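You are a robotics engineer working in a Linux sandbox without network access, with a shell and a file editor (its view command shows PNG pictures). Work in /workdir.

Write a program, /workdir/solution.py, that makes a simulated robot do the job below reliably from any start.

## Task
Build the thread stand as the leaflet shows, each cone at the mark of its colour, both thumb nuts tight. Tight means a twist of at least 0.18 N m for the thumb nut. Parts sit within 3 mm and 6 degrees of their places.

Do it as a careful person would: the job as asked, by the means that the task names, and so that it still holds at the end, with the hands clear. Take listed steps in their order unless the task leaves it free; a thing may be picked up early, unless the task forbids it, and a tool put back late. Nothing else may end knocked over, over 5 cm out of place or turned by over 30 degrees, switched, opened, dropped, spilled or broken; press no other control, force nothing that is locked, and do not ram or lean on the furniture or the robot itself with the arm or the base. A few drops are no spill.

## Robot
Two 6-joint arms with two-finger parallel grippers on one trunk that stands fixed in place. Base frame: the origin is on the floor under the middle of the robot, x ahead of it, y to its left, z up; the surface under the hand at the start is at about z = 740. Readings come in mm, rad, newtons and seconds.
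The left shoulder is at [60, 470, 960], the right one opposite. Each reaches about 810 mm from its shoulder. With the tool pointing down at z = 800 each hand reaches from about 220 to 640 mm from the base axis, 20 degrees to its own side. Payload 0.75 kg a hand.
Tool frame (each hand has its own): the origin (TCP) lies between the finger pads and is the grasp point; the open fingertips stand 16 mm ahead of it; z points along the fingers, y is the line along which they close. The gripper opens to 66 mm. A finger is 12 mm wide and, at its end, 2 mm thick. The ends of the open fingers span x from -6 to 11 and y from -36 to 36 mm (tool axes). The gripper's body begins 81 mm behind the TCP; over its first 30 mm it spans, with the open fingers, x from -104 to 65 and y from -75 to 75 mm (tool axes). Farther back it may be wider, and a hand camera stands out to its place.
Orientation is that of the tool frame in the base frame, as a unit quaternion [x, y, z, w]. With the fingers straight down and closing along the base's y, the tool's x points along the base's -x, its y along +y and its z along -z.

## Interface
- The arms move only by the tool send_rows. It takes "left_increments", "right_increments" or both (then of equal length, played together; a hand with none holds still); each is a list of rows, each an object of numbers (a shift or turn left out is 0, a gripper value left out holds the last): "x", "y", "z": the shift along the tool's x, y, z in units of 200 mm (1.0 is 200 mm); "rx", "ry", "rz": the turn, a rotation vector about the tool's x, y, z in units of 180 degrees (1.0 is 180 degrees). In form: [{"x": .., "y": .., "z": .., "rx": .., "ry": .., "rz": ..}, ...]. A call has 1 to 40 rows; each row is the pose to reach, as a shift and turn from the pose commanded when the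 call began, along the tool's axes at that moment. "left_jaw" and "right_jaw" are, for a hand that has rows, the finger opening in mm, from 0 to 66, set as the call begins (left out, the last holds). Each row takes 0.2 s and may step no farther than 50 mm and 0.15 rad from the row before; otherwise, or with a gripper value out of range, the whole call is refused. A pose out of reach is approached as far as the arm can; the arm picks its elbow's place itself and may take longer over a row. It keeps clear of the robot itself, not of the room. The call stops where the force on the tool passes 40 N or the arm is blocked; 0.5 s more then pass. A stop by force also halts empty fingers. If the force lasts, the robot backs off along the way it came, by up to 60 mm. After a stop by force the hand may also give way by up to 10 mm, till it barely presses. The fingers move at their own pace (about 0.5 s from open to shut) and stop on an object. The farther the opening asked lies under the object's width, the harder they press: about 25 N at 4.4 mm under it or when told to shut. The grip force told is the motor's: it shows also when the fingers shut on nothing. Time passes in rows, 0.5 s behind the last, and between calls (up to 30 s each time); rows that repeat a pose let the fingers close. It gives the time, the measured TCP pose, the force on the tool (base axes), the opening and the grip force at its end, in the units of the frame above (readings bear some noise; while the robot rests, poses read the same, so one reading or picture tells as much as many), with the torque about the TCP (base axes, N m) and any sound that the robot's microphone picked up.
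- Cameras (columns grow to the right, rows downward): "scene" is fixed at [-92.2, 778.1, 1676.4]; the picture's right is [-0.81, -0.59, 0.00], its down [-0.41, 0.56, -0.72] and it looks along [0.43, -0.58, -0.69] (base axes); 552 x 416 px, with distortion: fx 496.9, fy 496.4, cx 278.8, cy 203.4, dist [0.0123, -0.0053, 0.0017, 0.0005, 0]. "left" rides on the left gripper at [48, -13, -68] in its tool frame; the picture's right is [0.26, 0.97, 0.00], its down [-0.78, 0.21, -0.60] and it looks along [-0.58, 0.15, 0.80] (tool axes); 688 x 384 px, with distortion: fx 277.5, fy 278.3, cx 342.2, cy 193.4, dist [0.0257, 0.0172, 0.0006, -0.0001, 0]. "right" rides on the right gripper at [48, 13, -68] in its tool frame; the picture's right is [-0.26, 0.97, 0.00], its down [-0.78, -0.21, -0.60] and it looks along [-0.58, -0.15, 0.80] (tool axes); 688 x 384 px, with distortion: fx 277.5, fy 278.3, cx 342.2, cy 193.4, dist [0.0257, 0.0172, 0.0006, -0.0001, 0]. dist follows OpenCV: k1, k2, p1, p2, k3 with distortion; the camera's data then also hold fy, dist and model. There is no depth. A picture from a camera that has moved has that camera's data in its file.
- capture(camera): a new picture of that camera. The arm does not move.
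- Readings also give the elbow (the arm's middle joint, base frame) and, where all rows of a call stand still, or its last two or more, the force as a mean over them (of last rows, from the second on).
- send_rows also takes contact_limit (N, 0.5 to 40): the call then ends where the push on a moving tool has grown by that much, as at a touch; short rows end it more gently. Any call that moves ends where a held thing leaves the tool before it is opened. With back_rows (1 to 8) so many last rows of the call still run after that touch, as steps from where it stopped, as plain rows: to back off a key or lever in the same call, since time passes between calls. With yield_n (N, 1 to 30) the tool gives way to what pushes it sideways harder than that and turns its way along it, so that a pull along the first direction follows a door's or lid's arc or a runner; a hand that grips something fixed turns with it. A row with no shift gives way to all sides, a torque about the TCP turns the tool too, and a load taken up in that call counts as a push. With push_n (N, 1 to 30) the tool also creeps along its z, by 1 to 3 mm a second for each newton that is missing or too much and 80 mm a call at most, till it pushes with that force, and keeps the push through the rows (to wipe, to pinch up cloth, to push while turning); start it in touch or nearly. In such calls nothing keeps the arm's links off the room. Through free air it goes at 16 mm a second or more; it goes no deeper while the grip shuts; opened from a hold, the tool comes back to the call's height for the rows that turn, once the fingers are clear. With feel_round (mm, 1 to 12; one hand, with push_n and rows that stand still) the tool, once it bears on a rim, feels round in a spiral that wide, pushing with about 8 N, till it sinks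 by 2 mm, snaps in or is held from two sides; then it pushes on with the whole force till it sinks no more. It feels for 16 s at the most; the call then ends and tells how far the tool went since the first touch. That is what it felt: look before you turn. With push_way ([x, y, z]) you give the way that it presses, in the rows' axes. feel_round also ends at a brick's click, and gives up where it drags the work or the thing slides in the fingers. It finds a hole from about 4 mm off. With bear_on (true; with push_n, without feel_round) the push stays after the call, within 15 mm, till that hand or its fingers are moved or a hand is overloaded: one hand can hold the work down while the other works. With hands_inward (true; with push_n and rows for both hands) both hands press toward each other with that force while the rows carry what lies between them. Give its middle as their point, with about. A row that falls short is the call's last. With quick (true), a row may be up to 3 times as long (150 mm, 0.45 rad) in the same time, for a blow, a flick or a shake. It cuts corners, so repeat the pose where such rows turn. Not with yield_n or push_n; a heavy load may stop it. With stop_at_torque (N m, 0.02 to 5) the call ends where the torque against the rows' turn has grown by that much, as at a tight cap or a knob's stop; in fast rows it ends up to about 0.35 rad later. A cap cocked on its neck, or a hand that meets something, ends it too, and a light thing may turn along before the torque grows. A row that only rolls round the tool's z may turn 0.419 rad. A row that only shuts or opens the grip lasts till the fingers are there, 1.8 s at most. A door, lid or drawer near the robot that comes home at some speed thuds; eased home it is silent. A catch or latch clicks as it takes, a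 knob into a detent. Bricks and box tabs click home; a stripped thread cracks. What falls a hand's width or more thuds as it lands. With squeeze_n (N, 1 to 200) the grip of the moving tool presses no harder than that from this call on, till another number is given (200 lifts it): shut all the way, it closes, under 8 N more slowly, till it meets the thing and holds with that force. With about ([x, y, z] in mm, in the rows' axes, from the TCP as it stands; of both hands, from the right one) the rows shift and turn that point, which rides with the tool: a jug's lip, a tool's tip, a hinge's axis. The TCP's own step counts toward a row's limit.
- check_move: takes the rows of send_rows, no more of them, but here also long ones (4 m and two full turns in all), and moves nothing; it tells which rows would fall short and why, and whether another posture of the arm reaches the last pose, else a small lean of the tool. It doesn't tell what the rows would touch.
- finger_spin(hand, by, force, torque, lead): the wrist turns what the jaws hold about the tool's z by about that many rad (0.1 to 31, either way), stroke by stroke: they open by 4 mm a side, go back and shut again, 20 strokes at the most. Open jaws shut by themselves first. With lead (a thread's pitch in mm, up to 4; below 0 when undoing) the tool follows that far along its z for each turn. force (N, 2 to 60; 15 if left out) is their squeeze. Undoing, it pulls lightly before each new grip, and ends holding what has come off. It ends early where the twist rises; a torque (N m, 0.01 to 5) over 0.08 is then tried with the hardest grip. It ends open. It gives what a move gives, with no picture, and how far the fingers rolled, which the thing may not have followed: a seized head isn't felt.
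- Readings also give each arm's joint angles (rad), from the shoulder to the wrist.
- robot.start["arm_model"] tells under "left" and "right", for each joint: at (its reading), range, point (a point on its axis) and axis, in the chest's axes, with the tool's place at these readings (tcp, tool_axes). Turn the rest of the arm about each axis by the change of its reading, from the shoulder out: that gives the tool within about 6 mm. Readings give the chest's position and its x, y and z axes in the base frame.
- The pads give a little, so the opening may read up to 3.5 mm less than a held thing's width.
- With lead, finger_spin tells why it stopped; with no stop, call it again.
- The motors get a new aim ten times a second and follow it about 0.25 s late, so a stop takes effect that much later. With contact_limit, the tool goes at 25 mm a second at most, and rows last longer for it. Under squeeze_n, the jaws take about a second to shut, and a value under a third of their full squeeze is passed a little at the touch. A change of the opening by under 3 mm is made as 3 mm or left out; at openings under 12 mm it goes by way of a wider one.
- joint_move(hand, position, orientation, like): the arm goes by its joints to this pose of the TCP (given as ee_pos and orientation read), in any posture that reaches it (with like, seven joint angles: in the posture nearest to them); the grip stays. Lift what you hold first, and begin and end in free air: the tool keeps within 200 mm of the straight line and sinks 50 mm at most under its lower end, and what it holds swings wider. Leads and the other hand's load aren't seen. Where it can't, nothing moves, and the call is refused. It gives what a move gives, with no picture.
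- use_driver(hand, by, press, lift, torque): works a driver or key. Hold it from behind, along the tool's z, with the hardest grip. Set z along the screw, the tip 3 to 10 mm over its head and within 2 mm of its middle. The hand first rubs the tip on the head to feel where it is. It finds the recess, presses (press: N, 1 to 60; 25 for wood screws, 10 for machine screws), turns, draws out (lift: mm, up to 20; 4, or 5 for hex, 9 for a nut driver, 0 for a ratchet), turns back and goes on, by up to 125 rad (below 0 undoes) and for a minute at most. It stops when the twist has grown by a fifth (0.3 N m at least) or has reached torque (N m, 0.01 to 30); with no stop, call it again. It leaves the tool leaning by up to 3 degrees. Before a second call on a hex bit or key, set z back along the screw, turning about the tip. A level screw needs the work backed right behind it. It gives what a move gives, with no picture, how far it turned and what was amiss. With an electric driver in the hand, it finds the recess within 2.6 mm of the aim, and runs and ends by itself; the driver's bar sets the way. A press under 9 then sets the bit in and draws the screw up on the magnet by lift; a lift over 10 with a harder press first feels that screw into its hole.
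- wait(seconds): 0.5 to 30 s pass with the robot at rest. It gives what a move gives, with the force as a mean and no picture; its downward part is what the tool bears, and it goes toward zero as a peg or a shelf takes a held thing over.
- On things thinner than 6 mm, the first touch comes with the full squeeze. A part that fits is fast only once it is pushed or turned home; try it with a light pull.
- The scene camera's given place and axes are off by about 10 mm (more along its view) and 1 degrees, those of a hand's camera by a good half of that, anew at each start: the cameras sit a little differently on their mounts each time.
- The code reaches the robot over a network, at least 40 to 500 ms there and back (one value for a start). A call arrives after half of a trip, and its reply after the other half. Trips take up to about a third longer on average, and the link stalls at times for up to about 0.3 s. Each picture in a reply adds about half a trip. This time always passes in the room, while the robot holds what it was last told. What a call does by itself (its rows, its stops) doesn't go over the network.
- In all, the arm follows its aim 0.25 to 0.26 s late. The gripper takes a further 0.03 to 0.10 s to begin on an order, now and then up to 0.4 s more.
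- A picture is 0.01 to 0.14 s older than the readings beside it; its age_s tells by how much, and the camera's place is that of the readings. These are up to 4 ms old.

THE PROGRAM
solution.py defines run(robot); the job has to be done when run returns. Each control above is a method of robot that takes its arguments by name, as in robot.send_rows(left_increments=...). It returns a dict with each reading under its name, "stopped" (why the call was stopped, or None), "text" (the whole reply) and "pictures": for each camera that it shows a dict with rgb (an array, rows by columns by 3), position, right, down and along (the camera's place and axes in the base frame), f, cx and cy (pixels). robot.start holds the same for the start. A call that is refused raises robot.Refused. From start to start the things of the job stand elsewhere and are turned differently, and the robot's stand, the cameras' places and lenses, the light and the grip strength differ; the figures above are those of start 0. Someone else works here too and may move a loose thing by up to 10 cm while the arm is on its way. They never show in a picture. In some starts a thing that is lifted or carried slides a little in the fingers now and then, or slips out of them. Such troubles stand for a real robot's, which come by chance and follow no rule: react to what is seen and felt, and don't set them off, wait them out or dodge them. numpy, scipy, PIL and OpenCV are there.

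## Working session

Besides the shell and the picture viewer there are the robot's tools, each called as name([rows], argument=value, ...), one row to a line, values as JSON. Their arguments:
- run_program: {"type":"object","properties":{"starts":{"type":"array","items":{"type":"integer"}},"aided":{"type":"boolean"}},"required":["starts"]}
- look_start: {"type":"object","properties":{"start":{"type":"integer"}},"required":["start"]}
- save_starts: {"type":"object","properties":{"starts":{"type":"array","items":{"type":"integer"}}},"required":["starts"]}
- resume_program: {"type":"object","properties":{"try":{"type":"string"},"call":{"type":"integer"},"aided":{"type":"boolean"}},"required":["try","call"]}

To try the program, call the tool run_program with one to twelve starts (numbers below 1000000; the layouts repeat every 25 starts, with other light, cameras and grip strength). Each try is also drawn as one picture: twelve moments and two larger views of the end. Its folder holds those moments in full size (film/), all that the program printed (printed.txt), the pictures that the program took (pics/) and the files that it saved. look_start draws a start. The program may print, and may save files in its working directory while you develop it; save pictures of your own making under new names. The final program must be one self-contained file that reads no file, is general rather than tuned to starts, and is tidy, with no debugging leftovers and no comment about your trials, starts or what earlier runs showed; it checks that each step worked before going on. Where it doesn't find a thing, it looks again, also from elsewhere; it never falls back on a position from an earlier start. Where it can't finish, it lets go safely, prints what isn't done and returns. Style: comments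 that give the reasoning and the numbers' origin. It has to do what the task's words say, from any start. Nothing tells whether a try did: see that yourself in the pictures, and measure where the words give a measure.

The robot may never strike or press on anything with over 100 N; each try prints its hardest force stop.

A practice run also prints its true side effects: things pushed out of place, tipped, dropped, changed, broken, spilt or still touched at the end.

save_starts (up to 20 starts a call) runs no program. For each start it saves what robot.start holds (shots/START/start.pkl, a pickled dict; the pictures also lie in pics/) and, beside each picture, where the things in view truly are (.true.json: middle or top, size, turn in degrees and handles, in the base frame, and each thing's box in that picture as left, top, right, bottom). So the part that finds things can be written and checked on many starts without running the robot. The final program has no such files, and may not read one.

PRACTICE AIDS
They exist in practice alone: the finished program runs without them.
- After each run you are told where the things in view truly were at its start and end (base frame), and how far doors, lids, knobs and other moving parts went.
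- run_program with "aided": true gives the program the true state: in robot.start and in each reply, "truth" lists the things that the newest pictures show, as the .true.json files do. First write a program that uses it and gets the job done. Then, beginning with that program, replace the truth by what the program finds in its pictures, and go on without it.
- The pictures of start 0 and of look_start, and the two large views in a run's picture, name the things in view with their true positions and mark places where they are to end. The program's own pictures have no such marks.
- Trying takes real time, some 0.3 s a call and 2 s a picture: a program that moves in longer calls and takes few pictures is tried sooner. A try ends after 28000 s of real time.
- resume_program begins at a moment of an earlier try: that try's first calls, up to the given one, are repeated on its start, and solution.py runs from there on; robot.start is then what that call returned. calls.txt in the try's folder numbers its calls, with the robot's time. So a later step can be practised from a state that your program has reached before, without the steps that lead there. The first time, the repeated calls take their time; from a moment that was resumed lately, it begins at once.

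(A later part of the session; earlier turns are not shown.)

View /workdir/v/a.png

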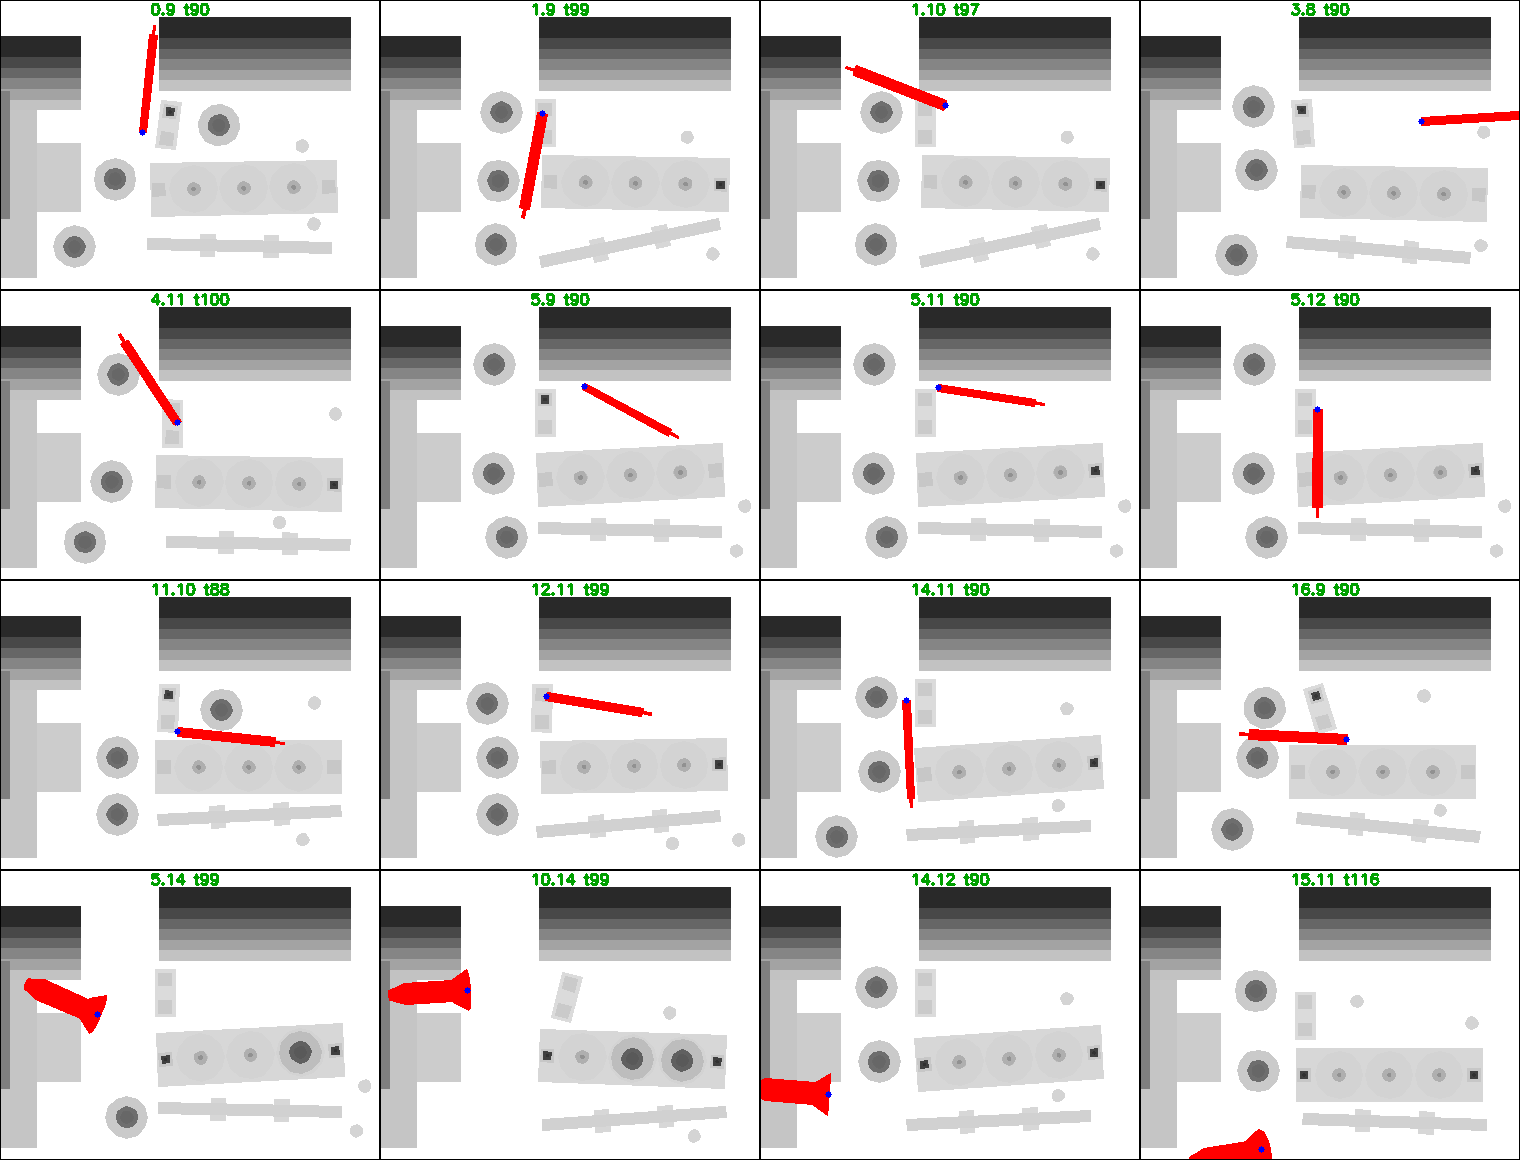

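```bash
cd /workdir; cat src/a_geometry.py src/b_shapes.py
```

```text
import contextlib
import itertools

import cv2
import numpy as np
from scipy.sparse.csgraph import dijkstra
from scipy.spatial.distance import cdist
from scipy.spatial.transform import Rotation
from scipy.stats import qmc


# ----------------------------------------------------------------------------
# Poses and the arm's kinematics.  Lengths are mm, angles rad, poses 4 x 4.
# ----------------------------------------------------------------------------

TABLE_Z = 740.0
UP = np.array([0.0, 0.0, 1.0])
DEG = np.pi / 180

# Link lengths and joint ranges as robot.start["arm_model"] gives them.  Elbow and
# wrist stay bent a little: straight (0.196 and 0 rad), they would lose a freedom.
UPPER_ARM = np.array([59.55, 0.0, 300.0])
FOREARM = 300.0
WRIST_TO_TCP = 199.8
JOINT_LOW = np.array([-3.054, -1.815, 0.27, -3.054, 0.12, -3.054])
JOINT_HIGH = np.array([3.054, 1.222, 3.107, 3.054, 2.199, 3.054])


def unit(v):
    return v / np.maximum(np.linalg.norm(v, axis=-1, keepdims=True), 1e-12)


def wrap(angle, period=2 * np.pi):
    return (angle + period / 2) % period - period / 2


def turn(axis, angle):
    """Rotation matrices about base axis 0, 1 or 2; angle may be an array."""
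    c, s = np.cos(angle), np.sin(angle)
    i, j = (axis + 1) % 3, (axis + 2) % 3
    R = np.zeros(np.shape(angle) + (3, 3))
    R[..., axis, axis] = 1
    R[..., i, i], R[..., i, j], R[..., j, i], R[..., j, j] = c, -s, s, c
    return R


def pose(p=(0, 0, 0), R=np.eye(3)):
    p, R = np.asarray(p, float), np.asarray(R)
    T = np.zeros(np.broadcast_shapes(p.shape[:-1], R.shape[:-2]) + (4, 4))
    T[..., :3, :3], T[..., :3, 3], T[..., 3, 3] = R, p, 1
    return T


def inverse(T):
    Rt = np.swapaxes(T[..., :3, :3], -1, -2)
    return pose(-(Rt @ T[..., :3, 3:])[..., 0], Rt)


def apply(T, points):
    return np.asarray(points, float) @ np.swapaxes(T[..., :3, :3], -1, -2) + (
        T[:3, 3] if T.ndim == 2 else T[..., None, :3, 3])


def twist(v):
    """The pose that lies a small shift v[:3] and turn v[3:] from the origin."""
    return pose(v[:3], Rotation.from_rotvec(v[3:]).as_matrix())


def untwist(T):
    return np.r_[T[:3, 3], Rotation.from_matrix(T[:3, :3]).as_rotvec()]


def adjoint(T):
    """Carries a twist from the frame T to the frame in which T is given."""
    R = T[:3, :3]
    return np.block([[R, np.cross(T[:3, 3], R.T).T], [np.zeros((3, 3)), R]])


def shifted(T, by):
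    return pose(T[..., :3, 3] + by, T[..., :3, :3])


def raised(T, height):
    return shifted(T, np.multiply.outer(height, UP))


def backed(T, distance):
    """A tool pose, drawn back along its fingers."""
    return T @ pose(np.multiply.outer(distance, -UP))


def standing(x, y, z, yaw=0.0):
    return pose(np.stack(np.broadcast_arrays(x, y, z), -1), turn(2, yaw))


def yaw_of(T):
    return np.arctan2(T[1, 0], T[0, 0])


def tilt_of(T):
    return np.arccos(np.clip(T[2, 2], -1, 1))


def leaning(azimuth, lean):
    """Tool axes with the closing line level and the fingers pointing down,
    leaned toward the azimuth.  The camera is on the side they lean away from."""
    return turn(2, azimuth) @ turn(1, np.pi - np.asarray(lean))


def link_poses(q):
    """Elbow, wrist and tool pose in the shoulder's frame, for joint angles (..., 6)."""
    upper = turn(2, q[..., 0]) @ turn(1, q[..., 1])
    fore = upper @ turn(1, q[..., 2])
    tool = fore @ turn(2, q[..., 3]) @ turn(1, q[..., 4]) @ turn(2, q[..., 5])
    elbow = upper @ UPPER_ARM
    wrist = elbow + FOREARM * fore[..., 2]
    return elbow, wrist, pose(wrist + WRIST_TO_TCP * tool[..., 2], tool)


def forward(q):
    return link_poses(q)[2]


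def joints_for(T):
    """Joint angles for tool poses in the shoulder's frame, with the wrist pitched
    down.  Beyond the reach the arm comes out straight, which is out of range."""
    w = T[..., :3, 3] - WRIST_TO_TCP * T[..., :3, 2]
    upper, crank = np.linalg.norm(UPPER_ARM), np.arctan2(UPPER_ARM[0], UPPER_ARM[2])
    bend = np.arccos(np.clip(((w * w).sum(-1) - upper ** 2 - FOREARM ** 2) / (2 * upper * FOREARM), -1, 1))
    waist = np.arctan2(w[..., 1], w[..., 0])
    shoulder = (np.arctan2(np.hypot(w[..., 0], w[..., 1]), w[..., 2]) - crank
                - np.arctan2(FOREARM * np.sin(bend), upper + FOREARM * np.cos(bend)))
    fore = turn(2, waist) @ turn(1, shoulder + bend + crank)
    M = np.swapaxes(fore, -1, -2) @ T[..., :3, :3]
    return np.stack([waist, shoulder, bend + crank, np.arctan2(M[..., 1, 2], M[..., 0, 2]),
                     np.arccos(np.clip(M[..., 2, 2], -1, 1)),
                     np.arctan2(M[..., 2, 1], -M[..., 2, 0])], -1)


def in_range(q, margin=0.0):
    return ((q > JOINT_LOW + margin) & (q < JOINT_HIGH - margin)).all(-1)


def jacobian(q):
    """The tool's twist, in its own frame, for each joint's turn."""
    moved = inverse(forward(q)) @ forward(q + 1e-4 * np.eye(6))
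    return np.c_[moved[:, :3, 3], Rotation.from_matrix(moved[:, :3, :3]).as_rotvec()].T / 1e-4


def polyline(corners, count):
    """count points on each leg of a line through the corners, with the last corner."""
    corners = np.asarray(corners, float)
    legs = [np.linspace(a, b, count, endpoint=False) for a, b in zip(corners, corners[1:])]
    return np.vstack(legs + [corners[-1:]])
# ----------------------------------------------------------------------------
# Shapes: the edges that a camera can find on a part, and its solid bodies.
# ----------------------------------------------------------------------------

# How a face differs from what lies across its edge, as weights on R, G, B.
# White parts beat the wood most in blue, green ones fall short of it in red.
WHITE = (0.0, 0.2, 0.8)
LIT = (0.33, 0.34, 0.33)
DARK = (-0.45, -0.4, -0.15)
GREEN = (-1.0, 0.0, 0.0)
ANY = (0.0, 0.0, 0.0)       # a change of colour, either way


class Shape:
    """Edges are kept as samples.  Each lies between a main face and a second
    one.  It is an outline where one of them is seen and a crease where both are."""

    def __init__(self):
        self.parts = []         # sampled edges
        self.flanks = []        # cone flanks, whose outline depends on the view
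        self.boxes = []         # (low corner, high corner)
        self.drums = []         # (x, y, z low, z high, r low, r high)

    def add_edge(self, points, tangent, main, second, outline, crease):
        n = len(points)
        looks = [np.full(3, np.nan) if look is None else look for look in (outline, crease)]
        self.parts.append([np.broadcast_to(np.asarray(a, float), (n, 3))
                           for a in (points, tangent, main, second, *looks)])

    def line(self, a, b, main, second, outline, crease=None, step=4.0):
        a, b = np.array(a, float), np.array(b, float)
        n = int(np.clip(round(np.linalg.norm(b - a) / step), 4, 48))
        t = np.linspace(0.5, n - 0.5, n)[:, None] / n * 0.9 + 0.05
        self.add_edge(a + t * (b - a), unit(b - a), unit(np.array(main, float)),
                      unit(np.array(second, float)), outline, crease)

    def ring(self, r, z, main, second, outline, crease=None, at=(0, 0), n=24):
        """A level circle; the faces' normals are given as (outward, upward).
        Each quarter counts as an edge of its own."""
        for a in np.split((np.arange(n) + 0.5) * 2 * np.pi / n, 4):
            out = np.c_[np.cos(a), np.sin(a), 0 * a]
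            self.add_edge(r * out + (*at, z), np.cross(UP, out), unit(main[0] * out + main[1] * UP),
                          unit(second[0] * out + second[1] * UP), outline, crease)

    def frame(self, half_x, half_y, z, up, outline, crease=None, at=(0, 0), hole=False, step=4.0):
        """The four edges of a level face that looks up (1) or down (-1), or of a hole in it."""
        corners = np.array([(1, 1), (-1, 1), (-1, -1), (1, -1), (1, 1)]) * (half_x, half_y)
        for a, b in zip(corners, corners[1:]):
            wall = unit(np.r_[a + b, 0.0]) * (-1 if hole else 1)
            self.line((*(a + at), z), (*(b + at), z), up * UP, wall, outline, crease, step)

    def uprights(self, half_x, half_y, low, high, outline, crease, at=(0, 0), step=4.0):
        for sx, sy in ((1, 1), (-1, 1), (-1, -1), (1, -1)):
            x, y = at[0] + sx * half_x, at[1] + sy * half_y
            self.line((x, y, low), (x, y, high), (sx, 0, 0), (0, sy, 0), outline, crease, step)

    def drum(self, low, high, r_low, r_high, look=None, at=(0, 0), n=6):
        self.drums.append((*at, low, high, r_low, r_high))
        if look is not None:
            self.flanks.append((*at, low, high, r_low, r_high, look, n))

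    def box(self, half_x, half_y, low, high, at=(0, 0)):
        self.boxes.append((np.array([at[0] - half_x, at[1] - half_y, low]),
                           np.array([at[0] + half_x, at[1] + half_y, high])))

    def edges(self, eye):
        """The samples as seen from eye: points, tangents, a direction into the
        face that is seen, its look (NaN if the edge is hidden) and edge numbers."""
        points, tangent, main, second, outline, crease = (np.vstack(a) for a in zip(*self.parts))
        group = np.repeat(np.arange(len(self.parts)), [len(p[0]) for p in self.parts])
        ray = unit(eye - points)
        facing = np.c_[(main * ray).sum(1), (second * ray).sum(1)]
        sees_main, sees_second = (facing > 0.02).T
        # A face seen nearly edge-on puts two edges too close together to tell apart.
        look = np.where((sees_main & sees_second)[:, None], crease, outline)
        look[~(sees_main | sees_second)] = np.nan
        own, other = (np.where(sees_main[:, None], a, b) for a, b in ((main, second), (second, main)))
        into = unit((own * other).sum(1)[:, None] * own - other)
        found = [(points, tangent, into, look, group)]
        for x, y, low, high, r_low, r_high, look, n in self.flanks:
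            slope = (r_high - r_low) / (high - low)
            cosine = (r_low + slope * (eye[2] - low)) / max(np.hypot(eye[0] - x, eye[1] - y), 1e-6)
            z = np.linspace(low, high, 2 * n + 1)[1::2, None]
            for way in (1, -1):
                a = np.arctan2(eye[1] - y, eye[0] - x) + way * np.arccos(np.clip(cosine, -1, 1))
                out = np.array([np.cos(a), np.sin(a), 0])
                found.append(((x, y, 0) + (r_low + slope * (z - low)) * out + z * UP,
                              np.tile(unit(UP + slope * out), (n, 1)), np.tile(-out, (n, 1)),
                              np.tile(look if abs(cosine) < 0.97 else (np.nan,) * 3, (n, 1)),
                              np.full(n, len(self.parts) + len(found))))
        return [np.concatenate(a) for a in zip(*found)]

    def hides(self, eye, points, margin):
        """Whether the body, grown by margin, cuts the lines from eye to points."""
        way = points - eye
        way = np.where(np.abs(way) < 1e-9, 1e-9, way)
        end = 1 - 1.5 / np.linalg.norm(way, axis=1)     # an edge does not hide itself
        hidden = np.zeros(len(points), bool)
        for low, high in self.boxes:
            a, b = (low - margin - eye) / way, (high + margin - eye) / way
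            hidden |= np.maximum(np.minimum(a, b).max(1), 0) < np.minimum(np.maximum(a, b).min(1), end)
        for x, y, low, high, r_low, r_high in self.drums:
            a, b = (low - margin - eye[2]) / way[:, 2], (high + margin - eye[2]) / way[:, 2]
            start, stop = np.maximum(np.minimum(a, b), 0), np.minimum(np.maximum(a, b), end)
            slope = (r_high - r_low) / (high - low)
            r, dr, off = r_low + margin + slope * (eye[2] - low), slope * way[:, 2], eye[:2] - (x, y)
            square = (way[:, :2] ** 2).sum(1) - dr ** 2
            linear = way[:, :2] @ off - r * dr
            nearest = np.clip(-linear / np.where(square > 1e-9, square, 1e-9), start, np.maximum(stop, start))
            inside = [square * t * t + 2 * linear * t + off @ off - r * r < 0 for t in (start, stop, nearest)]
            hidden |= (start < stop) & np.any(inside, 0)
        return hidden

    def distance(self, points):
        """From points (n x 3) to the nearest solid body; below 0 inside it."""
        beyond = [np.maximum(low - points, points - high) for low, high in self.boxes]
        for x, y, low, high, r_low, r_high in self.drums:
            radius = np.interp(points[:, 2], (low, high), (r_low, r_high))
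            slant = (high - low) / np.hypot(high - low, r_high - r_low)
            beyond.append(np.c_[(np.hypot(points[:, 0] - x, points[:, 1] - y) - radius) * slant,
                                np.maximum(low - points[:, 2], points[:, 2] - high)])
        return np.min([np.linalg.norm(np.maximum(b, 0), axis=1) + np.minimum(b.max(1), 0) for b in beyond], 0)

    def corners(self):
        """Points whose convex hull is the shape's."""
        circle = turn(2, np.arange(12) * np.pi / 6)[:, :, 0]
        return np.vstack([list(itertools.product(*zip(low, high))) for low, high in self.boxes]
                         + [r * circle + (x, y, z) for x, y, low, high, r_low, r_high in self.drums
                            for r, z in ((r_low, low), (r_high, high))])


# The parts, measured in calibrated close-ups.  Each stands on z = 0 with its middle
# on the z axis; the foot's and the bar's length lies along y.
SPINDLES = (110.0, 0.0, -110.0)
SOCKETS = (187.0, -187.0)
PLATE_TOP, SOCKET_TOP, SPINDLE_TOP = 14.2, 38.8, 115.0
HUB_TOP, HOLDER_TOP, NUT_TOP = 20.5, 33.8, 18.3
POST_SHOULDER, POST_TOP = 215.0, 237.0
BAR_TOP, REST_TOP, RACK_FLOOR = 7.8, 14.0, 8.0
RACK_SLOTS = (30.0, -30.0)
BENCH_FRONT, MAT_EDGE = -405.0, -355.0      # x and y from the leaflet's lower edge; the mat is the right neighbour's
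TOP, BOTTOM, OUTSIDE, INSIDE = (0, 1), (0, -1), (1, 0), (-1, 0)


def foot_shape():
    s = Shape()
    s.box(57.9, 204.8, 0, PLATE_TOP)
    s.frame(57.9, 204.8, PLATE_TOP, 1, WHITE, WHITE, step=6)
    s.frame(57.9, 204.8, 4.3, -1, WHITE, step=9)
    for y in SPINDLES:
        s.drum(PLATE_TOP, SPINDLE_TOP - 2, 4, 4, ANY, (0, y), n=12)
        s.ring(3.2, SPINDLE_TOP - 1, TOP, OUTSIDE, WHITE, None, (0, y), n=8)
        for way in (1, -1):     # the ends of the colour mark on the front face
            end = y + 22 * way
            s.line((-57.9, end, 6.3), (-57.9, end, 12.2), (-1, 0, 0), (0.1, -way, 0), WHITE, WHITE, step=10)
    for y in SOCKETS:
        s.box(14, 14, PLATE_TOP, SOCKET_TOP - 3, (0, y))
        s.frame(9.5, 9.5, SOCKET_TOP - 2.5, 1, None, LIT, (0, y), hole=True, step=3)
    return s


def dish_shape():
    s = Shape()
    s.drum(0, 3, 52.5, 52.5)
    s.drum(3, HUB_TOP, 10.5, 10.5)
    s.ring(53.7, 7.9, TOP, (1, -0.3), WHITE, WHITE, n=72)
    s.ring(10.5, HUB_TOP, TOP, OUTSIDE, None, LIT)
    s.ring(4.3, HUB_TOP, TOP, INSIDE, LIT, LIT, n=16)
    return s


def holder_shape():
    s = Shape()
    s.drum(0, 12, 14.3, 14.3, DARK, n=3)
    s.drum(12, HOLDER_TOP, 14.1, 10.9, DARK)
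    s.ring(14.1, 0, BOTTOM, OUTSIDE, DARK)
    s.ring(14.1, 12, (1, 0.2), OUTSIDE, DARK)
    s.ring(10.9, HOLDER_TOP, TOP, (1, 0.2), DARK, LIT)
    for z, face in ((0, BOTTOM), (HOLDER_TOP, TOP)):
        s.ring(4.1, z, face, INSIDE, LIT, LIT, n=12)
    return s


def nut_shape():
    s = Shape()
    s.drum(0, 6, 8.1, 8.1)
    s.drum(6, NUT_TOP, 13.8, 13.8, DARK, n=4)
    s.ring(8.1, 0, BOTTOM, OUTSIDE, DARK, n=16)
    s.ring(13.7, 6, BOTTOM, OUTSIDE, DARK)
    s.ring(13.5, NUT_TOP - 0.1, TOP, OUTSIDE, DARK)
    s.ring(12.9, NUT_TOP, TOP, OUTSIDE, None, LIT, n=16)        # inside the chamfer
    for z, face in ((0, BOTTOM), (NUT_TOP, TOP)):
        s.ring(3.15, z, face, INSIDE, LIT, LIT, n=12)
    return s


def post_shape():
    s = Shape()
    s.box(8, 8, 0, POST_SHOULDER)
    s.drum(POST_SHOULDER, POST_TOP - 1, 2.8, 2.8, ANY, n=5)
    for low, high in ((2, 70), (70, 140), (140, POST_SHOULDER)):
        s.uprights(8, 8, low, high, ANY, ANY, step=6)
    s.frame(8, 8, 0, -1, ANY, step=3)
    s.frame(8, 8, POST_SHOULDER, 1, ANY, ANY, step=3)
    return s


def cone_shape():
    s = Shape()
    s.drum(0.3, 32, 46, 25.4, GREEN)
    s.drum(32, 141, 23.4, 23.4, ANY, n=14)
    s.drum(141, 164, 23.4, 14)
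    s.drum(164, 171.5, 13.7, 12.9, ANY, n=3)
    s.drum(171.5, 174, 12.9, 11.3)
    s.ring(46, 0.3, (1, 1), BOTTOM, GREEN, n=48)
    s.ring(14, 164, OUTSIDE, (1, 0.5), None, ANY, n=32)
    s.ring(9.8, 174, TOP, INSIDE, LIT, LIT, n=16)
    return s


def bar_shape():
    s = Shape()
    s.box(12, 201.9, 0, BAR_TOP)
    s.frame(12, 201.9, BAR_TOP, 1, WHITE, WHITE)
    s.frame(12, 201.9, 0, -1, WHITE, step=8)
    for y in SOCKETS:
        s.ring(3.4, BAR_TOP, TOP, INSIDE, WHITE, WHITE, (0, y), n=12)
    for y in SPINDLES:
        s.ring(2, BAR_TOP, TOP, INSIDE, WHITE, WHITE, (0, y), n=8)
    return s


def rack_shape():
    """The black block in which the posts wait."""
    s = Shape()
    s.box(52, 22, 0, RACK_FLOOR)
    s.frame(52, 22, RACK_FLOOR, 1, DARK)
    s.frame(52, 22, 0, -1, DARK)
    for x in RACK_SLOTS:
        s.box(14, 14, RACK_FLOOR, 32, (x, 0))
    return s


def rests_shape():
    """The two black blocks on which the bar waits."""
    s = Shape()
    for y in (70, -70):
        s.box(24, 16, 0, REST_TOP, (0, y))
    return s


SHEET_TOP = turn(1, 28 * DEG) @ (0, 0, 297)     # a leaflet is an A3 sheet that leans back by 28 degrees


def add_easel(s, at=(0, 0)):
    """A leaflet's body, as a stair that rises from the middle of its lower edge."""
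    for x, _, z in np.arange(6)[:, None] / 6 * SHEET_TOP:
        s.box(80 - x / 2, 210, z, z + SHEET_TOP[2] / 6, (at[0] + 82 + x / 2, at[1]))


def leaflet_shape():
    s = Shape()
    face = np.cross(SHEET_TOP, (0, 1, 0))
    s.line((0, -210, 1), (0, 210, 1), face, -UP, WHITE, step=10)
    for y in (210, -210):
        s.line((0, y, 1), SHEET_TOP / 2 + (0, y, 0), face, (40, y, 0), ANY, ANY, step=10)
    add_easel(s)
    return s


def surroundings_shape():
    """What to keep clear of, measured from the middle of the leaflet's lower edge."""
    s = Shape()
    for x, y, top in (((-900, -460), (-2000, 2000), 95),        # the robot's platform
                      ((200, 600), (-2000, 2000), 900),         # the wall
                      ((-265, -115), (385, 540), 30),           # the left neighbour's tray,
                      ((-410, 0), (480, 1500), 40),             # small parts
                      ((-280, 0), (540, 1500), 140),            # and work
                      ((-410, 200), (-1500, -420), 60),         # the right neighbour's parts
                      ((-20, 200), (-1500, -480), 300)):        # and leaflet
        s.box(np.ptp(x) / 2, np.ptp(y) / 2, -200, top, (np.mean(x), np.mean(y)))
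    add_easel(s, (-42, 595))                                    # the left neighbour's leaflet
    return s


def fingers_shape(gap):
    """The fingers' outline in the tool frame, as the hand's camera sees it."""
    s = Shape()
    for way in (1, -1):
        g = way * gap / 2
        s.line((8.1, g, 16), (-1.8, g, 16), (0, -way, 0), (0, 0, 1), DARK, step=1.5)
        s.line((-1.8, g, 16), (-21.9, g + 5.55 * way, -40), (0, -way, 0), (-1, 0, 0.25), DARK, step=2.5)
        s.line((8.1, g + 1.9 * way, 16), (14.4, g + 15.9 * way, -16), (1, 0, 0.25), (0, way, 0.4), DARK, step=1.5)
    return s


def hand_spheres(gap):
    """Spheres (x, y, z, r) that fill the hand, in the tool frame.  The sizes follow the
    task's figures and pictures of one hand by the other."""
    g = gap / 2
    rods = [[(0, 0, -105, 27), (0, 0, -200, 34)],                   # motor and wrist
            [(-45, 0, -115, 14), (-80, 0, -110, 28)],               # bracket with its box
            [(54, -14, -76, 14), (54, 14, -76, 14)],                # camera
            [(-8, -48, -84, 19), (-8, 48, -84, 19)], [(6, -48, -84, 19), (6, 48, -84, 19)]]     # rail
    for way in (1, -1):
        for x in (-13, 10):
            rods.append([(x / 4 + 2, way * (g + 9), -10, 7), (x, way * (g + 17), -45, 12),
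                         (x, way * (g + 22), -72, 15)])
        rods.append([(3, way * (g + 1), 16, 0), (3, way * (g + 4), 2, 0)])    # the tips, as points
    return np.vstack([polyline(rod, max(1, round(np.linalg.norm(np.subtract(*rod[:2])) / 22))) for rod in rods])
```

```bash
cd /workdir; cat src/h_plan.py src/g_trace.py
```

```text
# ----------------------------------------------------------------------------
# Planning: grips, free spots, places to look from, and ways between them.
# ----------------------------------------------------------------------------

class Hold:
    """How a kind is gripped: across this width, at one of these heights on its axis and
    with one of these leans (degrees, the best first), reach mm short of the fingertips."""

    def __init__(self, width, opening, reach, heights, leans, azimuth=0.0, lean_cost=0.1):
        self.width, self.opening = width, opening
        self.pinch = np.array([3.2, 0.0, 16 - reach])       # the pads' middle line is at x = 3.2
        choices = list(itertools.product(heights, leans))
        self.grips = np.array([pose(height * UP, leaning(azimuth, lean * DEG)) @ pose(-self.pinch)
                               for height, lean in choices])
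        self.costs = np.array([abs(height - heights[0]) / 25 + abs(lean - leans[0]) * lean_cost
                               for height, lean in choices])


# The hand's rail is 67 mm behind the TCP, so over a spindle the hand has to lean.
HOLDS = {DISH: Hold(21, 44, 6, [13], [30, 25, 35, 40, 45, 50]),
         HOLDER: Hold(28, 46, 6, [10], [25, 10, 15, 20, 30, 35, 40, 45, 50]),
         POST: Hold(16, 40, 12, [165, 150, 180], [35, 25, 40, 45, 50, 55, 60]),
         CONE: Hold(46.8, 66, 12, [125], [30, 20, 40, 50]),
         BAR: Hold(24, 44, 7, [4, 6.5, 9], [10, 0, 20, 30], azimuth=np.pi / 2),
         NUT: Hold(27.4, 44, 5, [12], [0, 10, 20, 30, 35, 40, 45, 50])}
# A fallen part is gripped near its centre of mass, with whatever lean its two poses call for.
LEANS = np.arange(-180, 180, 5)
FALLEN_HOLDS = {HOLDER: Hold(28, 46, 6, [10], LEANS, lean_cost=0), NUT: Hold(27.4, 44, 5, [12], LEANS, lean_cost=0),
                CONE: Hold(46.8, 66, 12, [100, 125, 75], LEANS[::2], lean_cost=0),
                POST: Hold(16, 40, 3, [130, 160, 100], LEANS[::2], lean_cost=0)}

APPROACH = 55.0         # the hand comes and goes along its fingers, this far
NARROW, AMPLE = 4.0, 14.0       # the least clearance at a grip, and what is as good as any
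JOINT_MM = np.array([450, 450, 350, 120, 150, 80])      # about how far a radian of each joint moves the hand


def hold_for(part):
    return part.fallen and FALLEN_HOLDS.get(part.kind) or HOLDS[part.kind]


class Move:
    """A part's way to a goal: by which arm, with which tool pose in the part's frame."""

    def __init__(self, score, arm, part, grip, goal):
        self.score, self.arm, self.part, self.grip, self.goal = score, arm, part, grip, goal
        self.hold = hold_for(part)


def best_of(moves):
    return max((move for move in moves if move and move.score > -np.inf), key=lambda move: move.score, default=None)


class Planner(Tracer):
    def __init__(self, robot):
        super().__init__(robot)
        self.setbacks = 0       # since the last step was done; each makes the choices more random

    def distance(self, points, reach, but=()):
        """From points (n x 3) to the nearest thing but the bench; parts count only within reach."""
        free = SURROUNDINGS.distance(apply(inverse(self.leaflet.pose), points))
        for part in self.parts:
            if part not in but and not (part.lost and part.parent is None):
                local = apply(inverse(part.pose), points)
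                near = ((local > part.kind.low - reach) & (local < part.kind.high + reach)).all(1)
                if near.any():
                    free[near] = np.minimum(free[near], part.kind.shape.distance(local[near]))
        return free

    def clearance(self, arm, q, gap, but=(), travelling=False):
        """The arm's least distance to anything, for joint angles (..., 6).  On the
        way its load counts too, and so do the other arm and parts that may be anywhere."""
        centres, radii = arm.spheres(q, gap, travelling)
        points, radii = centres.reshape(-1, 3), np.broadcast_to(radii, centres.shape[:-1]).ravel()
        free = np.minimum(self.distance(points, 70, [*but, arm.load]), points[:, 2] - TABLE_Z) - radii
        if travelling:
            other = self.other(arm)
            others, sizes = other.spheres(other.q, other.gap)
            free = np.minimum(free, (cdist(points, others) - sizes).min(1) - radii - 15)
            if self.lost():     # going lower than their tops is possible, but dear
                top = TABLE_Z + max(part.kind.high[2] for part in self.lost())
                free = np.minimum(free, np.maximum(points[:, 2] - radii - top, 15))
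        else:
            free[radii == 0] *= 3       # the fingertips are placed by sight, and need less room
        return free.reshape(centres.shape[:-1]).min(-1)

    def rate(self, arm, kind, stands, grips, rise, but=()):
        """For parts standing at these poses (n) and these grips (m): the score of the best
        of the part's turns, and that turned grip.  The hand has to come in along its
        fingers and go up by rise, with room and well within its joints' ranges."""
        turned = kind.turns @ grips[:, None]
        T = stands[:, None, None] @ turned
        usable = (T[..., 2, 2] < -0.3) & (np.abs(T[..., 2, 1]) < 0.45)     # from above, closing about level
        usable[usable] = in_range(arm.joints(T[usable]), 0.04)
        scores = np.where(usable, 0.0, -np.inf)
        for index in np.array_split(np.flatnonzero(scores == 0), 1 + (scores == 0).sum() // 300):
            at = T.reshape(-1, 4, 4)[index]
            q = arm.joints(np.array([at, backed(at, APPROACH / 2), backed(at, APPROACH),
                                     raised(at, rise / 2), raised(at, rise + 12)]))
            room = np.full(len(at), -np.inf)
            possible = in_range(q, 0.04).all(0)
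            if possible.any():
                room[possible] = self.clearance(arm, q[:, possible], HOLDS[kind].opening, but).min(0)
            strain = (12 * np.maximum(0.6 - q[..., 2], 0) + 12 * np.maximum(0.45 - q[..., 4], 0)
                      + 1.5 * np.abs(q[..., 3]) + 0.7 * np.abs(q[..., 5])).max(0)
            scores.flat[index] = np.where(room > NARROW, np.minimum(room, AMPLE) - strain, -np.inf)
        scores -= self.random.uniform(0, 1.5 * min(self.setbacks, 4), scores.shape)
        return scores.max(-1), turned[np.arange(len(grips)), scores.argmax(-1)]

    def ways_to_take(self, arm, part):
        """The score and the grip for each way to take the part from where it is."""
        scores, grips = self.rate(arm, part.kind, part.pose[None], hold_for(part).grips, part.lift)
        return scores[0], grips[0]

    def link(self, arm, part, hold, scores, stands, rise):
        """Given the scores of the ways to hold at one end of a move: for each of these
        poses at its other end, the best score of the whole move and that way's number."""
        usable = np.flatnonzero(scores > -np.inf)
        if not len(usable) or not len(stands):
            return np.full(len(stands), -np.inf), np.zeros(len(stands), int)
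        there = self.rate(arm, part.kind, stands, hold.grips[usable], rise, [part])[0]
        both = 0.8 * np.minimum(there, scores[usable]) + 0.1 * (there + scores[usable]) - hold.costs[usable]
        return both.max(1), usable[both.argmax(1)]

    def moves(self, part, stands, rise):
        """For each of these poses, the best single move that takes the part there, or None."""
        found = []
        for arm in self.arms:
            picks, grips = self.ways_to_take(arm, part)
            scores, ways = self.link(arm, part, hold_for(part), picks, stands, rise)
            found.append([Move(score, arm, part, grips[way], stand) for score, way, stand in zip(scores, ways, stands)])
        return [best_of(options) for options in zip(*found)]

    @contextlib.contextmanager
    def supposing(self, poses):
        """Plans as if the parts in this dict stood at the poses given for them."""
        real = {part: (part.parent, part.local) for part in poses}
        for part, T in poses.items():
            part.parent, part.local = None, T
        yield
        for part in poses:
            part.parent, part.local = real[part]

    def without(self, part):
        return self.supposing({part: raised(part.pose, -500)})

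    def spots(self, part, arms, count, tilt=0.0, sway=0.0):
        """Some poses in which the part has room on the bench, within reach of one arm out of each of
        these lists.  Its tilt may be larger by up to sway.  A part on its side may roll, and keeps off the edge."""
        kind = part.kind
        points = apply(self.leaflet.pose, self.random.uniform((BENCH_FRONT, MAT_EDGE, 0), (-20, 400, 0), (9000, 3)))
        points = points[self.distance(points + 2 * UP, 70, [part]) > min(kind.high[:2]) + 5]
        for choice in arms:
            points = points[sum(np.linalg.norm(points - arm.shoulder[:3, 3], axis=1) < 760 for arm in choice)
                            + np.zeros(len(points)) > 0]
        points = points[:1500]
        yaws, sways = self.random.uniform(0, (2 * np.pi, sway), (len(points), 2)).T
        T = kind.lying(*points.T[:2], yaws, tilt + sways)
        body = apply(T, np.vstack([kind.outline, kind.body]))
        room = self.distance(body.reshape(-1, 3), 30, [part]).reshape(body.shape[:2]).min(1)
        front = apply(inverse(self.leaflet.pose), body)[..., 0].min(1) - BENCH_FRONT
        return T[(room > 9 + kind.high[2] / 40) & (front > (40 if tilt else 10 - 0.4 * kind.radius))][:count]

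    def relays(self, part, goals, rise, meanwhile=(), tilt=0.0, sway=0.0):
        """Moves to free spots from which the part can go on to one of these poses, by another
        grip or the other hand, once other parts stand as the dict meanwhile has them."""
        hold = (FALLEN_HOLDS if tilt else HOLDS)[part.kind]
        takers = [arm for arm in self.arms if self.ways_to_take(arm, part)[0].max() > -np.inf]
        with self.supposing(dict(meanwhile)):
            ways = {arm: self.rate(arm, part.kind, goals, hold.grips, rise, [part])[0].max(0) for arm in self.arms}
        givers = [arm for arm in ways if ways[arm].max() > -np.inf]
        spots = self.spots(part, [takers, givers], 200 if tilt else 120, tilt, sway)
        if not len(spots):
            return []
        resting = part.kind.lying(*apply(spots, [part.kind.middle])[:, 0].T[:2], np.arctan2(-spots[:, 0, 1], spots[:, 1, 1]), tilt)
        with self.supposing(dict(meanwhile)):
            onward = np.max([self.link(arm, part, hold, ways[arm], resting, LIFT)[0] for arm in givers], 0)
        if tilt:        # any new way of lying may help more than none
            onward = np.maximum(onward, self.random.uniform(-25, -15, len(onward)))
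        moves = self.moves(part, spots[onward > -np.inf], LIFT)
        waiting = [other.pose[:2, 3] for other in self.known([part]) if other.parent is None]
        for move, score in zip(moves, onward[onward > -np.inf]):
            if move:        # the nearer the better, but the fingers will need room round the other parts too
                crowding = max(0, part.kind.radius + 55 - cdist([move.goal[:2, 3]], waiting).min())
                move.score = min(move.score, score) - np.linalg.norm((move.goal - part.pose)[:2, 3]) / 250 - crowding / 4
        return [move for move in moves if move]

    def vantage(self, arm, points, distance, slant):
        """A free tool pose whose camera has most of these points in plain view, from about
        this far, looking about slant degrees off the vertical.  None if there is none."""
        count, mount = 1500, arm.camera.local
        R = leaning(self.random.uniform(-np.pi, np.pi, count), self.random.normal(slant - 33, 9, count) * DEG)
        way = unit(R @ mount[:3, :3] @ (0, -0.2, 1) + self.random.normal(0, 0.2, (count, 3)))
        T = pose(np.mean(points, 0) - distance * way - R @ mount[:3, 3], R)
        q = arm.joints(T)
        usable = np.flatnonzero(in_range(q, 0.12) & (np.abs(q[:, 3]) < 1.2))[:150]
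        usable = usable[self.clearance(arm, q[usable], FULL_GAP, travelling=True) > 22] if len(usable) else usable
        fringe = (np.asarray(points)[:, None] + 0.06 * distance * np.vstack([np.eye(3)[:2], -np.eye(3)[:2], [0, 0, 0]])).reshape(-1, 3)
        scores = [Shot(arm, q[k], self.other(arm), self.open_view[arm]).plain(fringe, self.known()).mean()
                  - abs(np.arccos(-way[k, 2]) / DEG - slant) / 150 - np.abs(q[k] - arm.q).max() / 30 for k in usable]
        if not len(usable) or max(scores) < 0.15:
            return None
        earlier = [unit(np.mean(points, 0) - shot.camera[:3, 3]) for shot in self.trail]    # a search needs new sides
        novelty = cdist(way[usable], earlier + [UP]).min(1).clip(0, 0.7)
        return T[usable[np.argmax(np.array(scores) * (0.5 + novelty))]]

    def stepping_stones(self, arm, goal, count=900):
        """Joint angles between which a way from the arm to the goal may lead: random ones,
        mostly higher and nearer the shoulder, and those straight up or back from either end."""
        T = arm.tool(arm.q + np.clip(self.random.uniform(-0.25, 1.25, (count, 1)), 0, 1) * (goal - arm.q))
        scale, home = self.random.uniform(15, 150, (count, 1)), unit((arm.shoulder - T)[:, :3, 3] * (1, 1, 0))
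        T = shifted(T, scale * (0.8 * self.random.standard_normal((count, 3)) + 0.5 * home + UP))
        T[:, :3, :3] = turn(2, self.random.normal(0, scale[:, 0] / 300)) @ T[:, :3, :3]
        steps = np.array([20, 45, 80, 130, 200, 270, 340])
        ends = [away(arm.tool(end), steps) for away in (raised, backed) for end in (arm.q, goal)]
        q = arm.joints(np.vstack(ends + [T]))
        return q[in_range(q, 0.05)][:400]

    def route(self, arm, goal, rounds=2):
        """Joint angles row by row from the arm to the goal.  A lazy roadmap: the cheapest way
        over the stones is checked, and costs more the closer it passes to anything."""
        nodes = np.vstack([arm.q, goal, self.stepping_stones(arm, goal)])
        room = self.clearance(arm, nodes, arm.gap, travelling=True)
        nodes, room = (a[(room > 14) | (np.arange(len(room)) < 2)] for a in (nodes, room))
        lengths, roomy, checked = cdist(nodes * JOINT_MM, nodes * JOINT_MM), np.clip(room, 10, 90), {}
        costs = lengths + 60 + lengths ** 2 / (roomy + roomy[:, None])      # until checked, long tight legs are suspect

        def along(a, b):
            return np.linspace(nodes[a], nodes[b], int(lengths[a, b] / 10) + 2)

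        def check(a, b):
            free = self.clearance(arm, along(a, b), arm.gap, travelling=True)
            gone = np.linspace(0, lengths[a, b], len(free))
            floor = np.minimum(11, np.minimum(room[a] + 0.15 * gone, room[b] + 0.15 * gone[::-1]) - 1.5)
            costs[a, b] = costs[b, a] = (np.inf if (free < floor).any()
                                         else lengths[a, b] + 60 + 1.5 * np.maximum(32 - free, 0).sum())
            checked[a, b], checked[b, a] = free, free[::-1]

        for _ in range(700):
            total, before = dijkstra(costs, indices=0, return_predecessors=True)
            if total[1] == np.inf:
                break
            way = [1]
            while way[0]:
                way.insert(0, before[way[0]])
            legs = list(zip(way, way[1:]))
            if all(leg in checked for leg in legs):
                if all(leg in checked for leg in itertools.combinations(way, 2)):
                    return np.vstack([paced(along(a, b), lengths[a, b], checked[a, b]) for a, b in legs])
                legs = itertools.combinations(way, 2)       # a free way: now try its short cuts
            for leg in set(legs) - set(checked):
                check(*leg)
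        if rounds > 1:
            return self.route(arm, goal, rounds - 1)
        raise Trouble(f"the {arm.side} arm finds no free way")


def paced(line, length, room):
    """Rows along a straight line of joint angles: slower where there is little room,
    and starting and ending gently, since the arm lags and would cut the corner."""
    marks, done, rows = np.linspace(0, length, len(line)), 0.0, []
    while done < length:
        near = room[np.abs(marks - done - 15) < 45].min()
        done += min(np.clip(near, 12, 42), 12 + 0.8 * done, 6 + 0.55 * (length - done))
        rows.append(line[0] + (line[-1] - line[0]) * min(done / length, 1))
    return np.array(rows + [line[-1]])
# ----------------------------------------------------------------------------
# Finding a part that has fallen, however it lies.
# ----------------------------------------------------------------------------

LIKELY, CERTAIN = 0.25, 0.55        # how well its trace is filled; how many of its edges are found


def filled(tally, points):
    """1 where all shots show something strange, 0 where none can tell, and below 0 once a third show wood."""
    strange, views = tally.at(points)
    return (3 * strange - 2 * views) / np.maximum(views, 2)


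class Tracer(World):
    """What is neither wood nor a known part leaves a trace in the shots.  A lost part is first
    laid into the space that all traces share, then fitted to the edges of each shot in turn."""

    def __init__(self, robot):
        super().__init__(robot)
        self.random = np.random.default_rng(0)

    def trace_in(self, shot, kind):
        """Like Shot.likeness.  On bare wood all that is strange counts.  Against the grey mat and
        the white parts only a deep colour does; a white part shows against the mat alone."""
        camera = inverse(self.leaflet.pose) @ shot.camera
        eye, rays = camera[:3, 3], shot.view.rays() @ camera[:3, :3].T
        ground = eye + rays * (eye[2] - 1) / np.maximum(-rays[:, 2:], 0.01)
        foreign = (ground[:, 0] < BENCH_FRONT + 6) | SURROUNDINGS.hides(eye, ground, 0)
        known = self.known()
        own = (shot.likeness("white", known) if kind.patch[0] == "white" else
               shot.likeness("deep", [part for part in known if part.kind.patch[0] != "white"]))
        return np.maximum(shot.likeness("strange", known) * shot.view.without(foreign | (ground[:, 1] < MAT_EDGE)),
                          own[..., :1] * shot.view.without(foreign))

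    def lay_in(self, tally, kind, x, y):
        """The poses near x, y that fill the trace best, with their scores.  Each way
        in which the part may lie is improved on its own, by random nudges."""
        yaws = np.arange(ROUND) * 2 * np.pi / ROUND
        T = np.vstack([kind.lying(x, y, yaws if tilt % 180 else yaws[:ROUND // len(kind.turns)], tilt * DEG)
                       for tilt in kind.lies])
        sizes = np.r_[(kind.high - kind.middle) + 12, 0.5, 0.5, 0.5]
        for generation in range(24):
            shape = (len(T), 30)
            nudges = (sizes * self.random.standard_normal((*shape, 6)) * (self.random.random((*shape, 6)) < 0.4)
                      * 0.03 ** self.random.random((*shape, 1)))
            nudges[:, 0] = 0
            pivots = self.random.choice(kind.body, shape)
            turns = Rotation.from_rotvec(nudges[..., 3:].reshape(-1, 3)).as_matrix().reshape(*shape, 3, 3)
            trials = T[:, None] @ pose(pivots + nudges[..., :3], turns) @ pose(-pivots)
            heights = kind.lowest(trials) - TABLE_Z     # it most likely touches the bench
            aloft = np.maximum(heights, 0) * (np.arange(shape[1]) % 2 == 0)
            trials = raised(trials, aloft - heights)
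            scores = filled(tally, apply(trials, kind.body)).mean(-1) - aloft / 300
            order = np.argsort(-scores.max(1))[:max(12, len(T) - 3 * (generation > 3))]
            T, scores = trials[order, scores[order].argmax(1)], scores[order].max(1)
        distinct = []
        for score, candidate in zip(scores, T):
            if score > max(LIKELY, scores[0] - 0.25) and all(kind.apart(candidate, other) > 12 for _, other in distinct):
                distinct.append((score, candidate))
        return distinct

    def bear_out(self, kind, T):
        """Fits a kind near T to the shots, the nearest first.  Gives the share of its edges
        that they all find for one pose (0 unless three show it from different sides), and that pose."""
        trial, noise, others = Frame(Belief(), None, T, kind.askew(4)), kind.askew(0.6), self.known()
        rays = {shot: apply(T, kind.middle) - shot.camera[:3, 3] for shot in self.trail}
        shots = sorted(rays, key=lambda shot: np.linalg.norm(rays[shot]))
        for shot in shots:
            seen = inverse(shot.camera) @ trial.local
            fit = shot.measure(kind, seen, trial.belief.covariance + noise, others)
            if fit and fit.support > SEEN:
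                trial.belief.update(np.eye(6), fit.information, fit.pull_from(seen), noise)
        fits = {shot: shot.measure(kind, inverse(shot.camera) @ trial.local, noise, others) for shot in shots}
        sides = unit(np.array([rays[shot] for shot in shots if fits[shot] and fits[shot].support > SEEN]).reshape(-1, 3))
        if len(sides) < 3 or cdist(sides, sides).max() < 0.5:
            return 0, T
        supports, amounts = zip(*((fit.support, fit.amount) for fit in fits.values() if fit))
        return np.average(supports, weights=amounts), trial.local

    def trace(self):
        """Searches the last shots for the lost parts.  Gives the points of what needs more looks, the likeliest first."""
        hints = []
        for part in self.lost() if self.trail else []:
            kind = part.kind
            if not kind.lies:
                continue
            tally = Tally({shot: self.trace_in(shot, kind) for shot in self.trail})
            rating = np.max([cv2.GaussianBlur(filled(tally, bench_plane(level)).clip(0, 1), (0, 0), min(kind.high[:2]) / 2.5 / CELL)
                             for level in (6, 18, 32)], 0)
            cells = itertools.islice(peaks(rating, self.leaflet.pose, LIKELY, 1.5 * kind.high.max()), 3)
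            laid = sorted((pair for cell in cells for pair in self.lay_in(tally, kind, BENCH_X[cell], BENCH_Y[cell])),
                          key=lambda pair: -pair[0])
            support, T = max((self.bear_out(kind, T) for _, T in laid[:10 * (len(self.trail) > 2)]),
                             key=lambda pair: pair[0], default=(0, None))
            if support > CERTAIN:
                self.recover(part, T)
            else:
                hints += [(score, apply(T, kind.body)) for score, T in laid]
        return [points for _, points in sorted(hints, key=lambda hint: -hint[0])]

    def recover(self, part, T):
        """Takes a lost part to be near T: level on the bench if it looks so, else askew."""
        kind, (x, y, _) = part.kind, apply(T, part.kind.middle)
        if kind.round:      # so that one of its turns has the fingers' closing line level
            T = standing(*T[:3, 3], np.arctan2(T[1, 2], T[0, 2])) @ pose(R=turn(1, tilt_of(T)))
        level = kind.lying(x, y, yaw_of(T), 0.0)
        if kind.apart(T, level) < 3.5:
            part.stand(level, kind.level(3))
        else:
            part.rest(None, T, kind.askew(2), kind.askew(3), LIFT)
        if kind is POST and tilt_of(T) < 25 * DEG:      # it may stand in the rack or a socket
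            part.lift = RACK_LIFT
        for shot in self.trail:
            self.match(shot, part)
```

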